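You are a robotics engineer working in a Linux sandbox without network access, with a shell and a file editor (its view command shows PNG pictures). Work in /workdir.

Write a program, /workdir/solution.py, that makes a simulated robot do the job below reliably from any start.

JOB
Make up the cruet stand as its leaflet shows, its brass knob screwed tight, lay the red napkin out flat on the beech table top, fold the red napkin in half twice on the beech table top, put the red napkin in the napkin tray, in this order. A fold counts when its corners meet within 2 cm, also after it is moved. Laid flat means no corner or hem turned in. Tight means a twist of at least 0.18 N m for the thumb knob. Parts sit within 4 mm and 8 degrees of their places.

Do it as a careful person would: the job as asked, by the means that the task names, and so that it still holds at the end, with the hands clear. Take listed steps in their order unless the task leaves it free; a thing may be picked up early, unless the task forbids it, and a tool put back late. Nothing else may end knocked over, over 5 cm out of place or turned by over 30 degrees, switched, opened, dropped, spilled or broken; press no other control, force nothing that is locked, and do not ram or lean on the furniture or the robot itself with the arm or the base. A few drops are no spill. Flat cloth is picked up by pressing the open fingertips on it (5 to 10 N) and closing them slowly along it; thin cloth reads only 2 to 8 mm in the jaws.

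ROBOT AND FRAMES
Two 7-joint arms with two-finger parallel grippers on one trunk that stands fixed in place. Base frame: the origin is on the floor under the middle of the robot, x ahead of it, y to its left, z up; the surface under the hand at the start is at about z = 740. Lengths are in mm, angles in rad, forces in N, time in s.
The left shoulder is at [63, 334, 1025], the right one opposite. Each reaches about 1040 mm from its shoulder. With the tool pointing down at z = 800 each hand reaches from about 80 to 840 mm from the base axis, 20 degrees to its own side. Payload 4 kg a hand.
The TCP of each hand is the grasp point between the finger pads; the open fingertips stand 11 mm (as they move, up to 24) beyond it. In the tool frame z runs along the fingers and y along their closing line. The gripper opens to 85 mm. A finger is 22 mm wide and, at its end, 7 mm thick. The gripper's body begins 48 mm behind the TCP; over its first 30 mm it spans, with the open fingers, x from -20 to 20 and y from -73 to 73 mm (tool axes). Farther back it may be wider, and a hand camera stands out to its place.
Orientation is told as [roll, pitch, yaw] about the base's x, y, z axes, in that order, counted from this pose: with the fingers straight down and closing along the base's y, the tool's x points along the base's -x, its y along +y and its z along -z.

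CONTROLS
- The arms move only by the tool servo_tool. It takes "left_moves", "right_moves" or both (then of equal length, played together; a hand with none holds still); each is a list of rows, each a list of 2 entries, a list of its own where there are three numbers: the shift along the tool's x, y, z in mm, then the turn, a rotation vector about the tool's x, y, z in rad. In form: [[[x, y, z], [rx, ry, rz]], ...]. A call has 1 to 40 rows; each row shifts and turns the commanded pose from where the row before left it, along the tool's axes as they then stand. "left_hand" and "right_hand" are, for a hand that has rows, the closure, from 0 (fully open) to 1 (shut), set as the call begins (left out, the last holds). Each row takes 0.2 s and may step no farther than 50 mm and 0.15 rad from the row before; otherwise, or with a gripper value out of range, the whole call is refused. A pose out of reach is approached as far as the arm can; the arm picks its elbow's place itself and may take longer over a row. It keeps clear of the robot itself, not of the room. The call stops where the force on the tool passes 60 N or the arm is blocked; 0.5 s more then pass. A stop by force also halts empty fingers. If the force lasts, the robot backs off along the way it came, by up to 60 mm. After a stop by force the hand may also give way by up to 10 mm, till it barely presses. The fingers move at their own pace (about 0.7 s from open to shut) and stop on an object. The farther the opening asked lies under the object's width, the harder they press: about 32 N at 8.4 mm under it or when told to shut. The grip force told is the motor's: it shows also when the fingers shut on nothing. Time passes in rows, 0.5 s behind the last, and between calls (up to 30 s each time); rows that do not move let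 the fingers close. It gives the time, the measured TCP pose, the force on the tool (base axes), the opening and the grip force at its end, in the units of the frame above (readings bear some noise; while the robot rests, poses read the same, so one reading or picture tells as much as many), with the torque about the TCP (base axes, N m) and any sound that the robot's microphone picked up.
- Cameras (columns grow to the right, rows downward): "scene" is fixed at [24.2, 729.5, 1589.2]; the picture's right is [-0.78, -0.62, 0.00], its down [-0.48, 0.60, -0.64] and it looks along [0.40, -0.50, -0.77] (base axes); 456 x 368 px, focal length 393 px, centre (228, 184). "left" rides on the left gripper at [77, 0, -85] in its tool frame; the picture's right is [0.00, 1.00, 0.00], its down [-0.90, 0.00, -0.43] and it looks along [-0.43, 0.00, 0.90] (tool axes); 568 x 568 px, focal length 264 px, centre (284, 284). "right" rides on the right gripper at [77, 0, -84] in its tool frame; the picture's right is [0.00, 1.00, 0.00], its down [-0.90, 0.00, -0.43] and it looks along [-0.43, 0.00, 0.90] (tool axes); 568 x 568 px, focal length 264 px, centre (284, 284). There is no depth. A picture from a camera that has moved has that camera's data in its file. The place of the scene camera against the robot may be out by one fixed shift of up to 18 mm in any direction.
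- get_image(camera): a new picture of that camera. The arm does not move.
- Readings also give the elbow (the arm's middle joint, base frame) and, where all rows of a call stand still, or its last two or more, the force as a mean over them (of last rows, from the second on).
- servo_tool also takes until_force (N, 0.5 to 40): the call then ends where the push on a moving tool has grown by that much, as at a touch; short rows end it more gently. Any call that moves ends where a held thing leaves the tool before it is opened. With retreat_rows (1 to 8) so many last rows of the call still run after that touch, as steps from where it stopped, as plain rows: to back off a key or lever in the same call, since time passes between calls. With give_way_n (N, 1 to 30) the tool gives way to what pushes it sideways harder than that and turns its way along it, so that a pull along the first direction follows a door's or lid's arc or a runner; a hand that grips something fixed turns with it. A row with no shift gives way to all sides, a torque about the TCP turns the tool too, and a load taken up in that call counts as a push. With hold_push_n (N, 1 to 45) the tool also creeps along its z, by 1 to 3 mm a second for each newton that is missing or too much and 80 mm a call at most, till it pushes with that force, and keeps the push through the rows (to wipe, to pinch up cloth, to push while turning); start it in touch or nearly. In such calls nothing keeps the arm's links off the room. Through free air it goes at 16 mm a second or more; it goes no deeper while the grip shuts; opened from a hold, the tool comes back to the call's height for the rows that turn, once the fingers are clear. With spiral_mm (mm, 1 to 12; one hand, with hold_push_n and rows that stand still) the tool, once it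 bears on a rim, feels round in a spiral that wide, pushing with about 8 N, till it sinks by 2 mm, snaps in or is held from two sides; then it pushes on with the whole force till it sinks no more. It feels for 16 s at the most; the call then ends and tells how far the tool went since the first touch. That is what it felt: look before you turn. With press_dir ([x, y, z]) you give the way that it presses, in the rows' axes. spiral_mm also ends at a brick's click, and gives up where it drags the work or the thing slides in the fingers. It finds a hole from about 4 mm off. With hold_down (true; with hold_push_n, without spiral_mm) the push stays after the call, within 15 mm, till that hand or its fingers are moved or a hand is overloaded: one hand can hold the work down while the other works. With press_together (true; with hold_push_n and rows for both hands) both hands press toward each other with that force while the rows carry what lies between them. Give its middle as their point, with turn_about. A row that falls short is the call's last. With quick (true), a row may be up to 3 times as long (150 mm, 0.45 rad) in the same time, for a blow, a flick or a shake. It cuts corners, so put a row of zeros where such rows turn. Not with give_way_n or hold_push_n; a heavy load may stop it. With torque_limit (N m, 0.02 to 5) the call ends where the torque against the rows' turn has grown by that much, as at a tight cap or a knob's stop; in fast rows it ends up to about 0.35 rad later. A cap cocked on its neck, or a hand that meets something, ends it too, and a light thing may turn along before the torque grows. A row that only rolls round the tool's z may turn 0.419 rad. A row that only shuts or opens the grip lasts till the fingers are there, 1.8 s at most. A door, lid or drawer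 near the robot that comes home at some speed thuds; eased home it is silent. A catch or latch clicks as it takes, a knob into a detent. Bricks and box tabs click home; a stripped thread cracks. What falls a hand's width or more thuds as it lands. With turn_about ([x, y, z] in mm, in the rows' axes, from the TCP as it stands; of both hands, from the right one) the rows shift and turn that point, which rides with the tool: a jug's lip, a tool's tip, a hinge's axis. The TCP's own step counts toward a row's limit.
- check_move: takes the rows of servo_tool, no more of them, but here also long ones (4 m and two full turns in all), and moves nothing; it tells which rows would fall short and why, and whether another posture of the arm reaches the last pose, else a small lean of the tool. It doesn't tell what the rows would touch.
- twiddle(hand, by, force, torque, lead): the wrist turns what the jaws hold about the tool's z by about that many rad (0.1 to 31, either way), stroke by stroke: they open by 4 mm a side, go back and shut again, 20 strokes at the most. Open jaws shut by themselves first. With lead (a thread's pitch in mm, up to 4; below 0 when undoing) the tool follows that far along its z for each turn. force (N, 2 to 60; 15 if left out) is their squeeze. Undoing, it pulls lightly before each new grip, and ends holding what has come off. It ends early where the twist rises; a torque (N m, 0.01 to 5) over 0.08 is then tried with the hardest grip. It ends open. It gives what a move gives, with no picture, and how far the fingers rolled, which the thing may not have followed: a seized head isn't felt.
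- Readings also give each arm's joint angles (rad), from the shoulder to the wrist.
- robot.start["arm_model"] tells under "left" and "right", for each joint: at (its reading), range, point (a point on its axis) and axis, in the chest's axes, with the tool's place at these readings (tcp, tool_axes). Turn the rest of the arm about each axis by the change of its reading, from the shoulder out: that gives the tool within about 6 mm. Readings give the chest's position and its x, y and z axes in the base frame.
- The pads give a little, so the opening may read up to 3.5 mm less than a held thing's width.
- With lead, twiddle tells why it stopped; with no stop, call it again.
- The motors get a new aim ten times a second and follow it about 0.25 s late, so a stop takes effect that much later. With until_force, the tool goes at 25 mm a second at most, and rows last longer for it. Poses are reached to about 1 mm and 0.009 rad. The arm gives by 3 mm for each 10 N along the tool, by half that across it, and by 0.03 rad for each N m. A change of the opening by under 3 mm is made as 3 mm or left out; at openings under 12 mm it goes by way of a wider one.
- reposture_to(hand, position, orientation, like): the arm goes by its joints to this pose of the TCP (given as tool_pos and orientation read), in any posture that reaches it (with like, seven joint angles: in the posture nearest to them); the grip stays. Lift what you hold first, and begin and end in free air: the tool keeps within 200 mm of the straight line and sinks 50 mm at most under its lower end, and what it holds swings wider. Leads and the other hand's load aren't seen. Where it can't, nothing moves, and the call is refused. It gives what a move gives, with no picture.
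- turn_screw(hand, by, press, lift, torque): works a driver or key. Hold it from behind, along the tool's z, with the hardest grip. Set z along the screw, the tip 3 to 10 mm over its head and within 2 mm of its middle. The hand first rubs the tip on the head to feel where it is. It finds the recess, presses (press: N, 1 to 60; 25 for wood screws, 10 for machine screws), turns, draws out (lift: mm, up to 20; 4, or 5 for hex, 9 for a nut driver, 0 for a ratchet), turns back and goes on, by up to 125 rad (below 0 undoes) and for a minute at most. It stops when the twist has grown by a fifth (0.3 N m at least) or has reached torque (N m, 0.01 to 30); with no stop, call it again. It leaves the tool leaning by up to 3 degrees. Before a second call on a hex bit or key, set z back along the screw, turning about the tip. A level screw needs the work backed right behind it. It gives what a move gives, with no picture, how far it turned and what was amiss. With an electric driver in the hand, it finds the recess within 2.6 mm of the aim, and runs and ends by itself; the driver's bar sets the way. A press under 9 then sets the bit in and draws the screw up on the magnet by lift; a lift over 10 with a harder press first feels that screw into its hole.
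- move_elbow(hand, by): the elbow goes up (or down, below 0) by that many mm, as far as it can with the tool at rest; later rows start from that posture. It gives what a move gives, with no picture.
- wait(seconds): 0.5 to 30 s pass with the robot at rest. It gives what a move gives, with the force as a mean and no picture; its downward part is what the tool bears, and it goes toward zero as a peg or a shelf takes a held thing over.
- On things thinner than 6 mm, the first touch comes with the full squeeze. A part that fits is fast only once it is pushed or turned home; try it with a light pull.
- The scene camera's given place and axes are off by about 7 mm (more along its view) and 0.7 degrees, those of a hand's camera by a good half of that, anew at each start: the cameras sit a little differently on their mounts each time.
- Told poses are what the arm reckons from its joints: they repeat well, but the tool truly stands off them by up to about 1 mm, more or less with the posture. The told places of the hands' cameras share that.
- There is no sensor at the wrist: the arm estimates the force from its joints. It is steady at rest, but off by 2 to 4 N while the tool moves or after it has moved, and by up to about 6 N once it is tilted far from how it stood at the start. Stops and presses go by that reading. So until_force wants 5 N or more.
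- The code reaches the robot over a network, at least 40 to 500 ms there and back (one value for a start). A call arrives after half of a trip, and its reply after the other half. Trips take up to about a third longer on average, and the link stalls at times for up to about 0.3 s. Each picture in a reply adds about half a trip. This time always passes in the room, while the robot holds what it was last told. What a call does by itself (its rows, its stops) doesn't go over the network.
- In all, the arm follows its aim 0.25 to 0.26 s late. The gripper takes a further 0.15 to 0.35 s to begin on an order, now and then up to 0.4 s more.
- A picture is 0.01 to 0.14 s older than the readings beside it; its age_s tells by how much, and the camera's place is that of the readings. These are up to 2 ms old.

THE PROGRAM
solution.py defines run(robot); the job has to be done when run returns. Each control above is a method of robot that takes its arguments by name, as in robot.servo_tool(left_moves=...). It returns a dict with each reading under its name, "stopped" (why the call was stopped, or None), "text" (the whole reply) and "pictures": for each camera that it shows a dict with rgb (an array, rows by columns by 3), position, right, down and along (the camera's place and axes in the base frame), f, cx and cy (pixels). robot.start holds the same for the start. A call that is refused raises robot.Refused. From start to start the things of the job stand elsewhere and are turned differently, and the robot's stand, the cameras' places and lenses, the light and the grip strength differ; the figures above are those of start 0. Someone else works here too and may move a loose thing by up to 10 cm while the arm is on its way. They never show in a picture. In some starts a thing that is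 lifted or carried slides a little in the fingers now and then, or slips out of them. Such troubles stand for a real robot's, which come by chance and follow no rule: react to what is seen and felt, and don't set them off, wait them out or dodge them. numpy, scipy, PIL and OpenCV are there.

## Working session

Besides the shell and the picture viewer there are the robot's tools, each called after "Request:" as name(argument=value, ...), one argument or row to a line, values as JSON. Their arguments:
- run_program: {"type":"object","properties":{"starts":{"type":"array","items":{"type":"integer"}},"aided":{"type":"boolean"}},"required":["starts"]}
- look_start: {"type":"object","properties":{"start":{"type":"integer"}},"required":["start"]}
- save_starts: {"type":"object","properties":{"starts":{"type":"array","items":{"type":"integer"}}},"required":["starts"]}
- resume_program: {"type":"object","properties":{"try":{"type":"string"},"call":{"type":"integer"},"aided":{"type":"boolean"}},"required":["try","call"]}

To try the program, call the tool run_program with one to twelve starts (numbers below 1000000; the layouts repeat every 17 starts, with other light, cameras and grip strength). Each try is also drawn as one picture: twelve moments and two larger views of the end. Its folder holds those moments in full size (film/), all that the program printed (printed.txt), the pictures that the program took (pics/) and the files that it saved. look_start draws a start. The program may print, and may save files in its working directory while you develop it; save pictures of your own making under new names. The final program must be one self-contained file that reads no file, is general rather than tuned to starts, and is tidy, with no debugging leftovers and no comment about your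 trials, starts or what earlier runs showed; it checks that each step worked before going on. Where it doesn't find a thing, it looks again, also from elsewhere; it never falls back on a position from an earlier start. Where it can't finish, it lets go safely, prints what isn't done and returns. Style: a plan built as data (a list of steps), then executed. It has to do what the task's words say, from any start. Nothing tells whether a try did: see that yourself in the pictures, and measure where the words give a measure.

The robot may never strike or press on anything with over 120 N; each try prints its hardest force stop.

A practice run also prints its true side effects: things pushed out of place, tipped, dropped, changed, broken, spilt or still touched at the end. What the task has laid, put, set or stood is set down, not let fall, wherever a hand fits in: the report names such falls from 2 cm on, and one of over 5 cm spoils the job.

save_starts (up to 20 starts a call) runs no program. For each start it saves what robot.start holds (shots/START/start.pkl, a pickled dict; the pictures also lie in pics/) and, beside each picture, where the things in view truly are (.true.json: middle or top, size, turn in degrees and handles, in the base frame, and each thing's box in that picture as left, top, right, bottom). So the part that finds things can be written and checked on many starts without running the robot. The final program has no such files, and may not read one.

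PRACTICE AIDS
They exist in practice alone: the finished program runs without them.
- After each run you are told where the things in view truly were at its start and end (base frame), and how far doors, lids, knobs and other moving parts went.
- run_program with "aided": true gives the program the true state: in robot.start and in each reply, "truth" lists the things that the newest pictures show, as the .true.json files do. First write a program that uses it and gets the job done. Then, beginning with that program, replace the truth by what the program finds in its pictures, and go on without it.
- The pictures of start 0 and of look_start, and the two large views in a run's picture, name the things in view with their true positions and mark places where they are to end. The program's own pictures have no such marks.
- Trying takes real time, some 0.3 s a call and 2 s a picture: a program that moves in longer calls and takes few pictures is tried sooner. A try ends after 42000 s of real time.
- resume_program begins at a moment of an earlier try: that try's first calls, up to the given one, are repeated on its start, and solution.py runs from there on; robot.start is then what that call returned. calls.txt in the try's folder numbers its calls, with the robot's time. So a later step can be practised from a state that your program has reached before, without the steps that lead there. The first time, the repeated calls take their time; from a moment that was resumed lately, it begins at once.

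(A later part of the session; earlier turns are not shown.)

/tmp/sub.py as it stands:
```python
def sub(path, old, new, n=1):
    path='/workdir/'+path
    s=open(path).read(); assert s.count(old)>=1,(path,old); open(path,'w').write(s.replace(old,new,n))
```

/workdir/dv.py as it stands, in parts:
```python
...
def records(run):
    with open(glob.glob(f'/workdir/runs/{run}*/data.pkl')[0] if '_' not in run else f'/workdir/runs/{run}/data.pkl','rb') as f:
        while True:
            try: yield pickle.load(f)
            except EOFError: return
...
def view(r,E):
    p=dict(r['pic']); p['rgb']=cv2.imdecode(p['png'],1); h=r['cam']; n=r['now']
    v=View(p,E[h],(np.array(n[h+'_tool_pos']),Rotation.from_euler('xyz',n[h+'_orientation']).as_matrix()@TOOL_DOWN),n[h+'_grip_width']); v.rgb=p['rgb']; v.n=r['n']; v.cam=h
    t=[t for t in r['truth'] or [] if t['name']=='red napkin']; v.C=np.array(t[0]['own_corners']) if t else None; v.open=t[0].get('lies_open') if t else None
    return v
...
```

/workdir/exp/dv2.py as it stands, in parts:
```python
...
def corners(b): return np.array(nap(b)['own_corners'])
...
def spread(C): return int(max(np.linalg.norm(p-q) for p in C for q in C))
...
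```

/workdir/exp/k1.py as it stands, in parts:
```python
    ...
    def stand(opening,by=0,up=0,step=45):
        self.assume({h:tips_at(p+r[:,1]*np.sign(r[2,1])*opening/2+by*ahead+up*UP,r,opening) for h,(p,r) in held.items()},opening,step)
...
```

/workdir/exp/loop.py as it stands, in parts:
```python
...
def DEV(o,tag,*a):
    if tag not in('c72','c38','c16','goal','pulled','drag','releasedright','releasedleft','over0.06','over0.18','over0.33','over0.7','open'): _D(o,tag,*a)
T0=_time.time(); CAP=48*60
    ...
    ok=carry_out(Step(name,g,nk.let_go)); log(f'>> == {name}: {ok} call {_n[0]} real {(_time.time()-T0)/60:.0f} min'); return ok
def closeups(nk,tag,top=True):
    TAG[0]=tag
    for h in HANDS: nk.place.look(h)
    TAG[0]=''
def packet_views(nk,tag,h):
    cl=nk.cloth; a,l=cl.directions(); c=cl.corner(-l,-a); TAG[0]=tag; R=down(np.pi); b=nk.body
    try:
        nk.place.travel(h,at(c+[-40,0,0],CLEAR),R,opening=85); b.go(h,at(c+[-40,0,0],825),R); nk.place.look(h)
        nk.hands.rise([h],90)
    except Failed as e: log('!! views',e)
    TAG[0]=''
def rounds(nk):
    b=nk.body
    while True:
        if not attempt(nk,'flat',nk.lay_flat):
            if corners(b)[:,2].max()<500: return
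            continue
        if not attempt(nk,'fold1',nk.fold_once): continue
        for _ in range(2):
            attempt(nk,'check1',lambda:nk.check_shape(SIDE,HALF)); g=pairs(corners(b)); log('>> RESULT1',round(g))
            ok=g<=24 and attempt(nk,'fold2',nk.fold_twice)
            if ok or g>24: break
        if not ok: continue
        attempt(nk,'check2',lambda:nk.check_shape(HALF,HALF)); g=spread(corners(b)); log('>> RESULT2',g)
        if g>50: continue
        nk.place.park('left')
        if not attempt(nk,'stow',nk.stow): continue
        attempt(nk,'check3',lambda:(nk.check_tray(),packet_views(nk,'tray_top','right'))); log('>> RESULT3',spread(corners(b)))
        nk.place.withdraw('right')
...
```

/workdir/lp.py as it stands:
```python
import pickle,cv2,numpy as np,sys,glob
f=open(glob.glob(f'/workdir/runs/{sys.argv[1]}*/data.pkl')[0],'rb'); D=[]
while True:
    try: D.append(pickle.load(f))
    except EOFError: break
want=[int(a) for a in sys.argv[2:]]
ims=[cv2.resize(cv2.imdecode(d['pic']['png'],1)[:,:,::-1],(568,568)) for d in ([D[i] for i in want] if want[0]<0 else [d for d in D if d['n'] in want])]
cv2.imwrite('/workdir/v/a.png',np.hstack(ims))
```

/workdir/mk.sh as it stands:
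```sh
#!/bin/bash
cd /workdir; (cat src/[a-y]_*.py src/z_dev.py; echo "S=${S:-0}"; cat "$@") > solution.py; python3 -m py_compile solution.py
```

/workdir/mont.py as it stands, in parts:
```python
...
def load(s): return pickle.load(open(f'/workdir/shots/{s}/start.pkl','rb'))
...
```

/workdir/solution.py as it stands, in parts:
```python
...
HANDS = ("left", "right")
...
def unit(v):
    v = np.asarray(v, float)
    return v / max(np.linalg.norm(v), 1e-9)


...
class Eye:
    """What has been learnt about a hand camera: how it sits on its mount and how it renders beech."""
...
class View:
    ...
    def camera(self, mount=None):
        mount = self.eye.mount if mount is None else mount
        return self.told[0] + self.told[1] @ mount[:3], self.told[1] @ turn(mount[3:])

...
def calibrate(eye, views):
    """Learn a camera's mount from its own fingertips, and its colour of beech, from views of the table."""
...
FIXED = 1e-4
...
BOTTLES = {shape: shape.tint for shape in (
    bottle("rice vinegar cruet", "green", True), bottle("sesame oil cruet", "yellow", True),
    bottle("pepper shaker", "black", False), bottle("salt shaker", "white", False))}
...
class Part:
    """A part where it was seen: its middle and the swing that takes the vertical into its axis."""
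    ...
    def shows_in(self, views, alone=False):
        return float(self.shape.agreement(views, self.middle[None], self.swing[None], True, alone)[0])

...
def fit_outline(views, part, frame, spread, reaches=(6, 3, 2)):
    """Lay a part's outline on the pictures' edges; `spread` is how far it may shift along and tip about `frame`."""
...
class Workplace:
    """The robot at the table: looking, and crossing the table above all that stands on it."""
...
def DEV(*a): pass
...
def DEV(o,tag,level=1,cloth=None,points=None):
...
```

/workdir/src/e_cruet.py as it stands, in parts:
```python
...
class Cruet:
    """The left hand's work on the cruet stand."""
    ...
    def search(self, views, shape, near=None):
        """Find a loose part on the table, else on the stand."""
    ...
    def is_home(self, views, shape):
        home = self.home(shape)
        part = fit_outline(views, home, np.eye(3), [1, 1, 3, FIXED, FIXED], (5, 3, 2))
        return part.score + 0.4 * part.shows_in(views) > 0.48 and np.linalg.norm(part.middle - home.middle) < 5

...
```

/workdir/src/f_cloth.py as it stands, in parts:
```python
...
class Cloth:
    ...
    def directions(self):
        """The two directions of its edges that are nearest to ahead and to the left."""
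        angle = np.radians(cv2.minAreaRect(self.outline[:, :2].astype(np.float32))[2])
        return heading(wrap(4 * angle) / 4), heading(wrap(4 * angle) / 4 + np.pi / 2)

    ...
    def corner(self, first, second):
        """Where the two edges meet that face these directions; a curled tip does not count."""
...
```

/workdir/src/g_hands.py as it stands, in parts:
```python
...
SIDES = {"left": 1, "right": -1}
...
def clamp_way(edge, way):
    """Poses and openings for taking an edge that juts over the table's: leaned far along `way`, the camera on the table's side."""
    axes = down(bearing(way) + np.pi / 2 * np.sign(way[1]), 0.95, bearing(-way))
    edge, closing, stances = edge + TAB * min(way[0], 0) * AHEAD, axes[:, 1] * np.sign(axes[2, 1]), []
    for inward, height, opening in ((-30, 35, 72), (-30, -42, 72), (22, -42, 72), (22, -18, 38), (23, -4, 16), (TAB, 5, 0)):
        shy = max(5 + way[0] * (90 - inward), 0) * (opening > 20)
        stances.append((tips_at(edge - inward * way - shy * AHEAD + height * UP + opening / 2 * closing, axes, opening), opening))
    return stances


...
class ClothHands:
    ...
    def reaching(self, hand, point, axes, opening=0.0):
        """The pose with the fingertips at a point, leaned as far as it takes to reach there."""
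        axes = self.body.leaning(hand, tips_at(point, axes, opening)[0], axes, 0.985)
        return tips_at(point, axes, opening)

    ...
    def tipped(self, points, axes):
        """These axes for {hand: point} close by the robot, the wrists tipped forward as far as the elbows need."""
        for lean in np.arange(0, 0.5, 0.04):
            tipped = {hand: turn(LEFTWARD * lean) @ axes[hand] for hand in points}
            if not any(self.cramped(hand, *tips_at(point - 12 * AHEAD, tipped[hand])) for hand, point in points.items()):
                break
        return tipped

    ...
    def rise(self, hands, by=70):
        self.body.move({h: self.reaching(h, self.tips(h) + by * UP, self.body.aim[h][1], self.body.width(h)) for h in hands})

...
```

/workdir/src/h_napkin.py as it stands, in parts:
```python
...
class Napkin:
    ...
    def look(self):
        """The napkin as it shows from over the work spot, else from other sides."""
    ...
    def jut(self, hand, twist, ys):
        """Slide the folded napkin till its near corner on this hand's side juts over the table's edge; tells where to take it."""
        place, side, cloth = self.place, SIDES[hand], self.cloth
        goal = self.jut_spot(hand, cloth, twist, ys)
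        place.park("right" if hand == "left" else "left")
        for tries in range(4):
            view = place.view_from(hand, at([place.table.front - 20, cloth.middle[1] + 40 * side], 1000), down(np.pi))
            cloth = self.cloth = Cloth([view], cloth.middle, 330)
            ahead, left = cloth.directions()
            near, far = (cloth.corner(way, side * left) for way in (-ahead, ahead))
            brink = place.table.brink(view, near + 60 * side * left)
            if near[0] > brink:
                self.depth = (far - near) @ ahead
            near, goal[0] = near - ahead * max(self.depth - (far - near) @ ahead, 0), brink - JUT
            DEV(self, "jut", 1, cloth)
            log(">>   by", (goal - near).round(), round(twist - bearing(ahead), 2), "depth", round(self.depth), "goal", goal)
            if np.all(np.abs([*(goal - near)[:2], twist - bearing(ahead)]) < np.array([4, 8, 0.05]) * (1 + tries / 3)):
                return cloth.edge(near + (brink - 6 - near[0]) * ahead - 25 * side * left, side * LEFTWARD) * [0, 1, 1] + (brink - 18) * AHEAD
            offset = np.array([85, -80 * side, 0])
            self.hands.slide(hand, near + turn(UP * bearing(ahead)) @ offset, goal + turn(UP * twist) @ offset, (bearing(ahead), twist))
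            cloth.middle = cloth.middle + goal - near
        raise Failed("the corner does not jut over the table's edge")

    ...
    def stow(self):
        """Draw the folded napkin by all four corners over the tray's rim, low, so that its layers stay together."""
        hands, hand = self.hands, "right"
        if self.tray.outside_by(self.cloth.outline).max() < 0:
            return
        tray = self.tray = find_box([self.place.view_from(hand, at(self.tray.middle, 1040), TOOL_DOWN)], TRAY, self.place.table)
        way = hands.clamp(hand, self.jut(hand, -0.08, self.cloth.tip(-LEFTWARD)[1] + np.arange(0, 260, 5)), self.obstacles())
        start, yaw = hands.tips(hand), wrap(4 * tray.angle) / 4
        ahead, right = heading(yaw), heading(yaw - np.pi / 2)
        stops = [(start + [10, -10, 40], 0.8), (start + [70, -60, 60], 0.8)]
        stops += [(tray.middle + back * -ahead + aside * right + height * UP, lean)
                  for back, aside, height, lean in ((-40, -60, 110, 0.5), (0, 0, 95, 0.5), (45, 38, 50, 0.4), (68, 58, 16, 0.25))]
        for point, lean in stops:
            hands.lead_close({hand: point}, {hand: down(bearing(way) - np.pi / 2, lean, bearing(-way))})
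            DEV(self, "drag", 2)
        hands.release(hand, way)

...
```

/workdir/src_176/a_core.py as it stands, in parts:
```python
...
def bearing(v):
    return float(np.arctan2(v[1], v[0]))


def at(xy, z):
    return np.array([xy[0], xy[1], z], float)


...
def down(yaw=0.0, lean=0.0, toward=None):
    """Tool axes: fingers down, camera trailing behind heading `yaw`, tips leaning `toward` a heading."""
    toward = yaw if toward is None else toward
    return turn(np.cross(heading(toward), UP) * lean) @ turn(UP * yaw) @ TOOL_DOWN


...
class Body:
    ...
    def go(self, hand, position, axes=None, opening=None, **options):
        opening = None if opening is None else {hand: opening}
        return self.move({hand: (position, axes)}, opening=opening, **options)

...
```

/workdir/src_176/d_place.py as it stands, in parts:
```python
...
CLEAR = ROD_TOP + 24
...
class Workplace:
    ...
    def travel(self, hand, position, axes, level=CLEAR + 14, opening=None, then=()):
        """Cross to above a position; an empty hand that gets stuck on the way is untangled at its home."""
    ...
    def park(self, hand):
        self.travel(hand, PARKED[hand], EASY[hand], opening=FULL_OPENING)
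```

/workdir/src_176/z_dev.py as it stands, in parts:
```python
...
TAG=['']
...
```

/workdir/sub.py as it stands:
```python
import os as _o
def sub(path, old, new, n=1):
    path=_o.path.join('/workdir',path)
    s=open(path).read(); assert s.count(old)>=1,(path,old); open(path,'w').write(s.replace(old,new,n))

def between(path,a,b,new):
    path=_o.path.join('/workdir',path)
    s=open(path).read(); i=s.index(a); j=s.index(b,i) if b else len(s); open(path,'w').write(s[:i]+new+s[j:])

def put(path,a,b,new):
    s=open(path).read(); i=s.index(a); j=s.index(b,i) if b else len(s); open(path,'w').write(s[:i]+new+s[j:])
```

View /workdir/v/a.png

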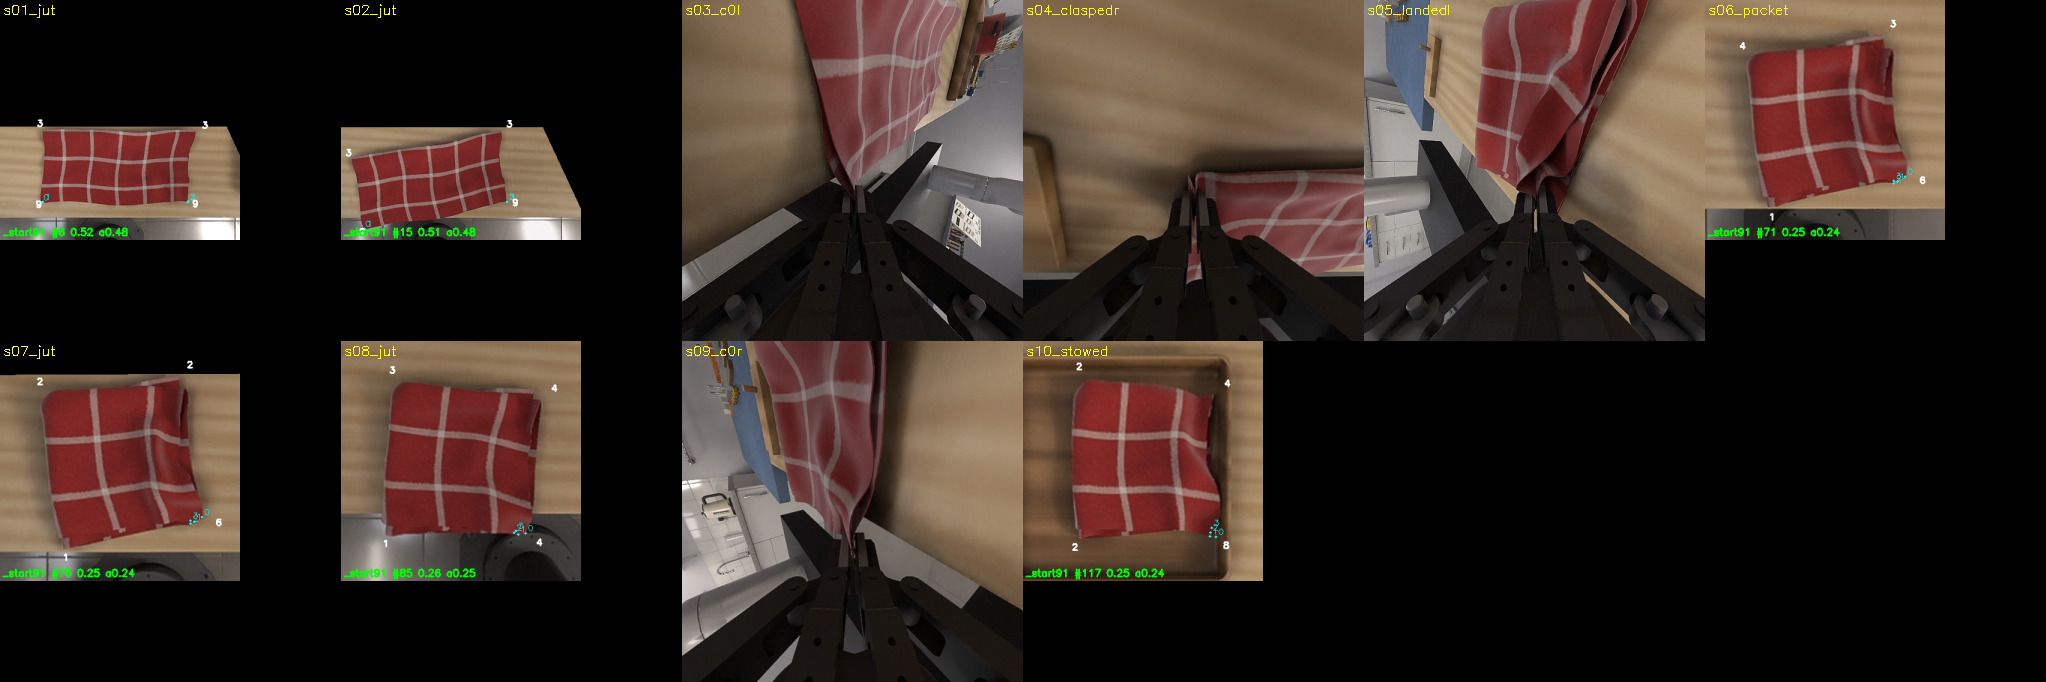

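```bash
cd /workdir; python3 - <<'E'
exec(open('/workdir/sub.py').read())
G,H,F='src/g_hands.py','src/h_napkin.py','src/f_cloth.py'
sub(G,'np.sign(way[1]), 0.95, bearing(-way))','np.sign(way[1]), 0.92 + 0.05 * way[1], bearing(-way))')
sub(H,'at([place.table.front - 20, cloth.middle[1] + 40 * side], 1000)','at([place.table.front + 45, cloth.middle[1] + 40 * side], 1000)')
sub(H,'(0, 0, 95, 0.5), (45, 38, 50, 0.4), (68, 58, 16, 0.25)','(0, -12, 95, 0.5), (48, 22, 50, 0.4), (72, 40, 16, 0.25)')
E
grep -v "^#" runs/177_start104/log.txt | cut -c1-200 | sed -n '1,40p'; sed -n '/    def is_home/,/^$/p;/    def fit(/,/^$/p;/    def tell_wells_apart/,/^$/p' src/e_cruet.py
```

```text
== STEP find the cruet stand and its parts 0
== STEP put the post over the rod 18
== STEP start the knob on the thread 51
>>   wells [np.float32(3.5), np.float32(-4.0), np.float32(-4.0), np.float32(-3.6)]
== STEP screw the knob down 84
>>   wells [np.float32(3.5), np.float32(-4.0), np.float32(-4.0), np.float32(-3.6)]
>>   wells [np.float32(3.4), np.float32(-4.0), np.float32(-4.0), np.float32(-3.5)]
== STEP bring the wells within reach 102
== STEP put the rice vinegar cruet in its well 102
!! FAILED put the rice vinegar cruet in its well 133 the rice vinegar cruet does not sit in its place
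== STEP put the rice vinegar cruet in its well 137
!! FAILED put the rice vinegar cruet in its well 184 the rice vinegar cruet does not sit in its place
== STEP put the rice vinegar cruet in its well 188
!! FAILED put the rice vinegar cruet in its well 234 the rice vinegar cruet does not sit in its place
>> == cruet done 2 real 11 min
    def tell_wells_apart(self, views):
        """The stand may have turned along with the knob, so see anew which well is which."""
        def agreement(stand):
            return sum(Part(shape, stand.seat(tint) + UP * shape.height / 2).shows_in(views) if shape in self.fitted
                       else mean_tint(views, tint, stand.seat(tint) + 7 * ring(12)).mean() for shape, tint in BOTTLES.items())

    def is_home(self, views, shape):
        home = self.home(shape)
        part = fit_outline(views, home, np.eye(3), [1, 1, 3, FIXED, FIXED], (5, 3, 2))
        return part.score + 0.4 * part.shows_in(views) > 0.48 and np.linalg.norm(part.middle - home.middle) < 5

    def fit(self, shape):
        """Put the post over the rod, or a bottle into the well of its colour."""
        if shape not in self.loose and self.is_home(self.look_at_stand(), shape):
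            return self.fitted.append(shape)
        self.fetch(shape)
        self.insert(shape, STAND_TOP if shape in BOTTLES else ROD_TOP)
        self.release()
        if not self.is_home(self.look_at_stand(), shape):
            raise Failed(f"the {shape.name} does not sit in its place")
        self.fitted.append(shape)
```

```bash
cd /workdir && grep "^#1[23][0-9]" runs/177_start104/log.txt | sed 's/, /,/g; s/ q\[[^]]*\]//g; s/\[\[.*//' | cut -c1-120 | head -15; python3 lp.py 177_start104 131 133
```

```text
#120   pic left 
#121 430.6 servo L7 [619.0,296.4,831.0] [0.0,0.0,-2.87] F[-1,0,-1] w35.8 g25.6  [6s] 
#122 431.4 servo L1 [619.7,295.3,830.6] [0.0,0.0,-2.88] F[0,0,0] w35.8 g25.0  [1s] 
#123 432.2 servo L1 [621.1,295.5,831.2] [0.0,0.0,-2.88] F[0,0,-1] w35.8 g24.6  [1s] 
#124 432.9 servo L1 [620.1,295.0,830.9] [-0.01,-0.0,-2.88] F[0,-1,0] w35.8 g24.7  [1s] 
#125 434.7 servo L1 [619.9,295.9,811.7] [-0.0,-0.0,-2.88] F[0,0,-1] w35.8 g25.0 stopped in row 1 (left hand): the force 
#126 435.9 servo L1 [619.9,295.9,811.7] [-0.01,-0.0,-2.88] F[0,-1,-1] w49.9 g0.1  [1s] 
#127 437.4 servo L5 [620.5,296.0,914.6] [-0.01,-0.0,-2.88] F[-1,-1,1] w49.9 g0.0  [1s] 
#128 443.0 servo L25 [552.9,206.1,949.3] [-0.0,0.0,0.0] F[0,-1,1] w84.8 g0.0  [4s] 
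#129   pic left 
#130 444.4 servo L4 [552.0,356.2,949.4] [-0.01,0.0,0.0] F[0,-1,0] w84.8 g0.2  [1s] 
#131   pic left 
#132 445.5 servo L2 [542.0,280.9,949.1] [-0.0,0.0,0.01] F[0,-1,1] w84.8 g0.1  [1s] 
#133   pic left 
#134 447.8 servo L3 [542.2,281.0,949.1] [-0.0,0.0,0.01] F[0,0,1] w84.8 g0.1  [1s] 
```

View /workdir/v/a.png

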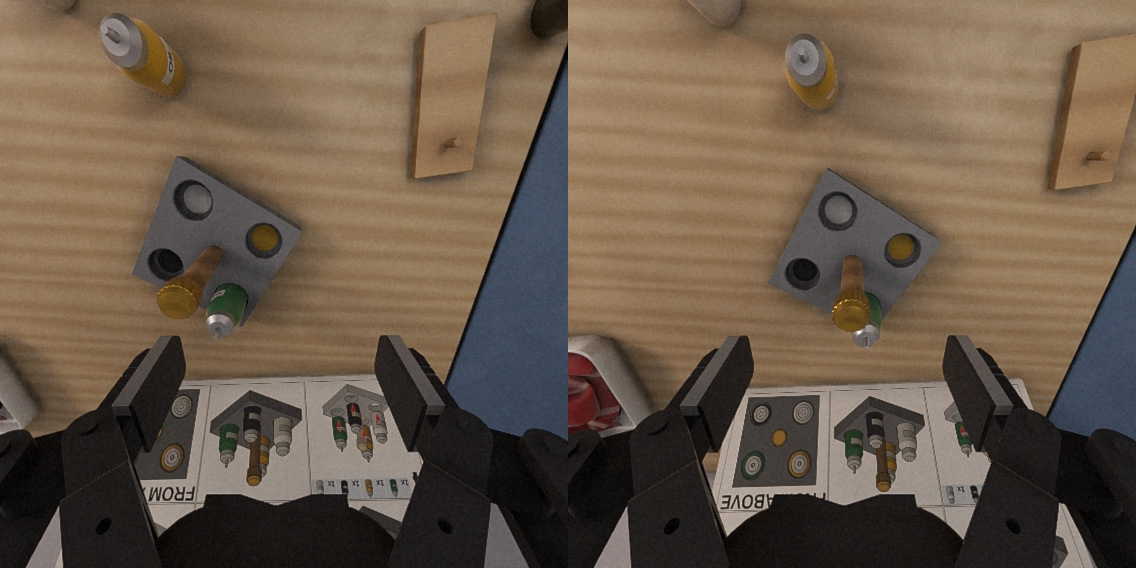

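```bash
cd /workdir && python3 - <<'E'
exec(open('/workdir/sub.py').read())
sub('src/e_cruet.py','''        home = self.home(shape)
        part = fit_outline(views, home, np.eye(3), [1, 1, 3, FIXED, FIXED], (5, 3, 2))
        return part.score + 0.4 * part.shows_in(views) > 0.48 and np.linalg.norm(part.middle - home.middle) < 5
''','''        """Whether a part shows in its place, in all views or in the one where the post hides it least."""
        home = self.home(shape)

        def shows(some):
            part = fit_outline(some, home, np.eye(3), [1, 1, 3, FIXED, FIXED], (5, 3, 2))
            log("   home", shape.name, len(some), part.score, part.shows_in(some), part.middle - home.middle)
            return part.score + 0.4 * part.shows_in(some) > 0.48 and np.linalg.norm(part.middle - home.middle) < 5

        behind = unit(at(home.middle - self.stand.middle, 0))
        return shows(views) or shape in BOTTLES and shows([min(views, key=lambda v: unit(at(home.middle - v.camera()[0], 0)) @ behind)])
''')
E
cat > /tmp/t.py <<'E'
exec(open('/workdir/dv.py').read())
import types
log=print
rb=types.SimpleNamespace(start=pickle.load(open('shots/0/start.pkl','rb'))); w=Workplace(rb); c=Cruet(w)
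R={r['n']:r for r in records('177_start104')}; E={h:Eye() for h in HANDS}
calibrate(E['left'],[view(r,E) for n,r in R.items() if n<18 and r['cam']=='left'])
vs=[view(R[n],E) for n in (129,131,133)]; T={t['name']:t for t in R[133]['truth'] if 'centre' in t}
c.stand=types.SimpleNamespace(middle=np.array(T['cruet stand']['centre'])); sh=[s for s in BOTTLES if 'vinegar' in s.name][0]
c.home=lambda s:Part(s,np.array(T[s.name]['centre'],float))
print(c.is_home(vs,sh)); print(c.is_home([view(r,E) for n,r in R.items() if 95<n<=102],sh))
E
python3 /tmp/t.py; cat > fin.py <<'E'
"""final build: strip the development hooks"""
import glob,re,ast
src=''.join(open(f).read() for f in sorted(glob.glob('/workdir/src/[a-y]_*.py')))
out=[l for l in src.split('\n') if not re.match(r'\s*(DEV|log)\(',l)]
s='\n'.join(out); assert 'DEV' not in s and '_n[' not in s and not re.search(r'(?<![.\w])log\(',s)
tree=ast.parse(s); open('/workdir/solution.py','w').write(s)
names=[n.name for n in ast.walk(tree) if isinstance(n,(ast.FunctionDef,ast.ClassDef))]+[t.id for n in tree.body if isinstance(n,ast.Assign) for x in n.targets for t in ast.walk(x) if isinstance(t,ast.Name)]
print('unused:',[n for n in names if len(re.findall(r'\b'+n+r'\b',s))<2 and n not in('run','__init__')])
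for f in ast.walk(tree):
    if isinstance(f,ast.FunctionDef):
        st={n.id for n in ast.walk(f) if isinstance(n,ast.Name) and isinstance(n.ctx,ast.Store)}|{a.arg for a in f.args.args}; ld={n.id for n in ast.walk(f) if isinstance(n,ast.Name) and isinstance(n.ctx,ast.Load)}
        if st-ld-{'_','self'}: print('unused in',f.name,st-ld-{'_','self'})
import builtins
known=set(dir(builtins))|{n.id for n in ast.walk(tree) if isinstance(n,ast.Name) and isinstance(n.ctx,ast.Store)}|set(names)|{a.arg for a in ast.walk(tree) if isinstance(a,ast.arg)}|{a.asname or a.name for a in ast.walk(tree) if isinstance(a,ast.alias)}|{h.name for h in ast.walk(tree) if isinstance(h,ast.ExceptHandler)}
print('undefined:',{n.id for n in ast.walk(tree) if isinstance(n,ast.Name)}-known,'lines',len(out),'widest',max(map(len,out)))
E
python3 fin.py
```

```text
   home rice vinegar cruet 3 0.45084745762711864 0.1681346975744315 [ 0.76106712  0.48223779 -0.27779183]
True
   home rice vinegar cruet 3 0.19322033898305085 -0.6119621026400924 [ 1.21188467 -0.34002794  9.0643977 ]
   home rice vinegar cruet 1 0.14 -0.48094573926015 [1.02902277 0.39635641 3.19783229]
False
unused: ['top_corner', 'STILL']
unused in find_box {'fitting'}
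unused in __init__ {'count'}
unused in __init__ {'count'}
undefined: set() lines 2407 widest 142
```

```bash
cd /workdir && python3 - <<'E'
exec(open('/workdir/sub.py').read())
L='exp/loop.py'
put(L,'def closeups(','def rounds','''def packet_views(nk,tag,h):
    s=SIDES[h]; cl=nk.cloth; a,l=cl.directions(); c=cl.corner(s*l,-a); TAG[0]=tag; R=down(np.pi); b=nk.body
    try:
        nk.place.park('left' if h=='right' else 'right')
        for k,off in enumerate(([-10,0,0],[-10,s*110,0])):
            p=at(c+off,806); R=nk.hands.tipped({h:p},{h:down(np.pi)})[h]
            if not k: nk.place.travel(h,at(p,CLEAR),R,opening=85)
            b.go(h,*nk.hands.reaching(h,p,R,85)); nk.place.look(h)
        nk.hands.rise([h],110)
    except Failed as e: log('!! views',e)
    TAG[0]=''
''')
sub(L,"log('>> RESULT1',round(g))\n","log('>> RESULT1',round(g))\n            if not _: [packet_views(nk,'strip',h) for h in HANDS[::-1]]\n")
sub(L,"log('>> RESULT2',g)\n","log('>> RESULT2',g); packet_views(nk,'packet','right')\n")
sub(L,"if g>50: continue","if g>30: continue")
sub(L,"ok=g<=24 and attempt","ok=g<=24 and spread(corners(b))>200 and attempt")
sub(L,"'releasedright','releasedleft',","'releasedright','releasedleft','over0.5',")
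E
S=0 ./mk.sh exp/dv2.py exp/loop.py; cp -r src src_179
```

```text
(no output)
```

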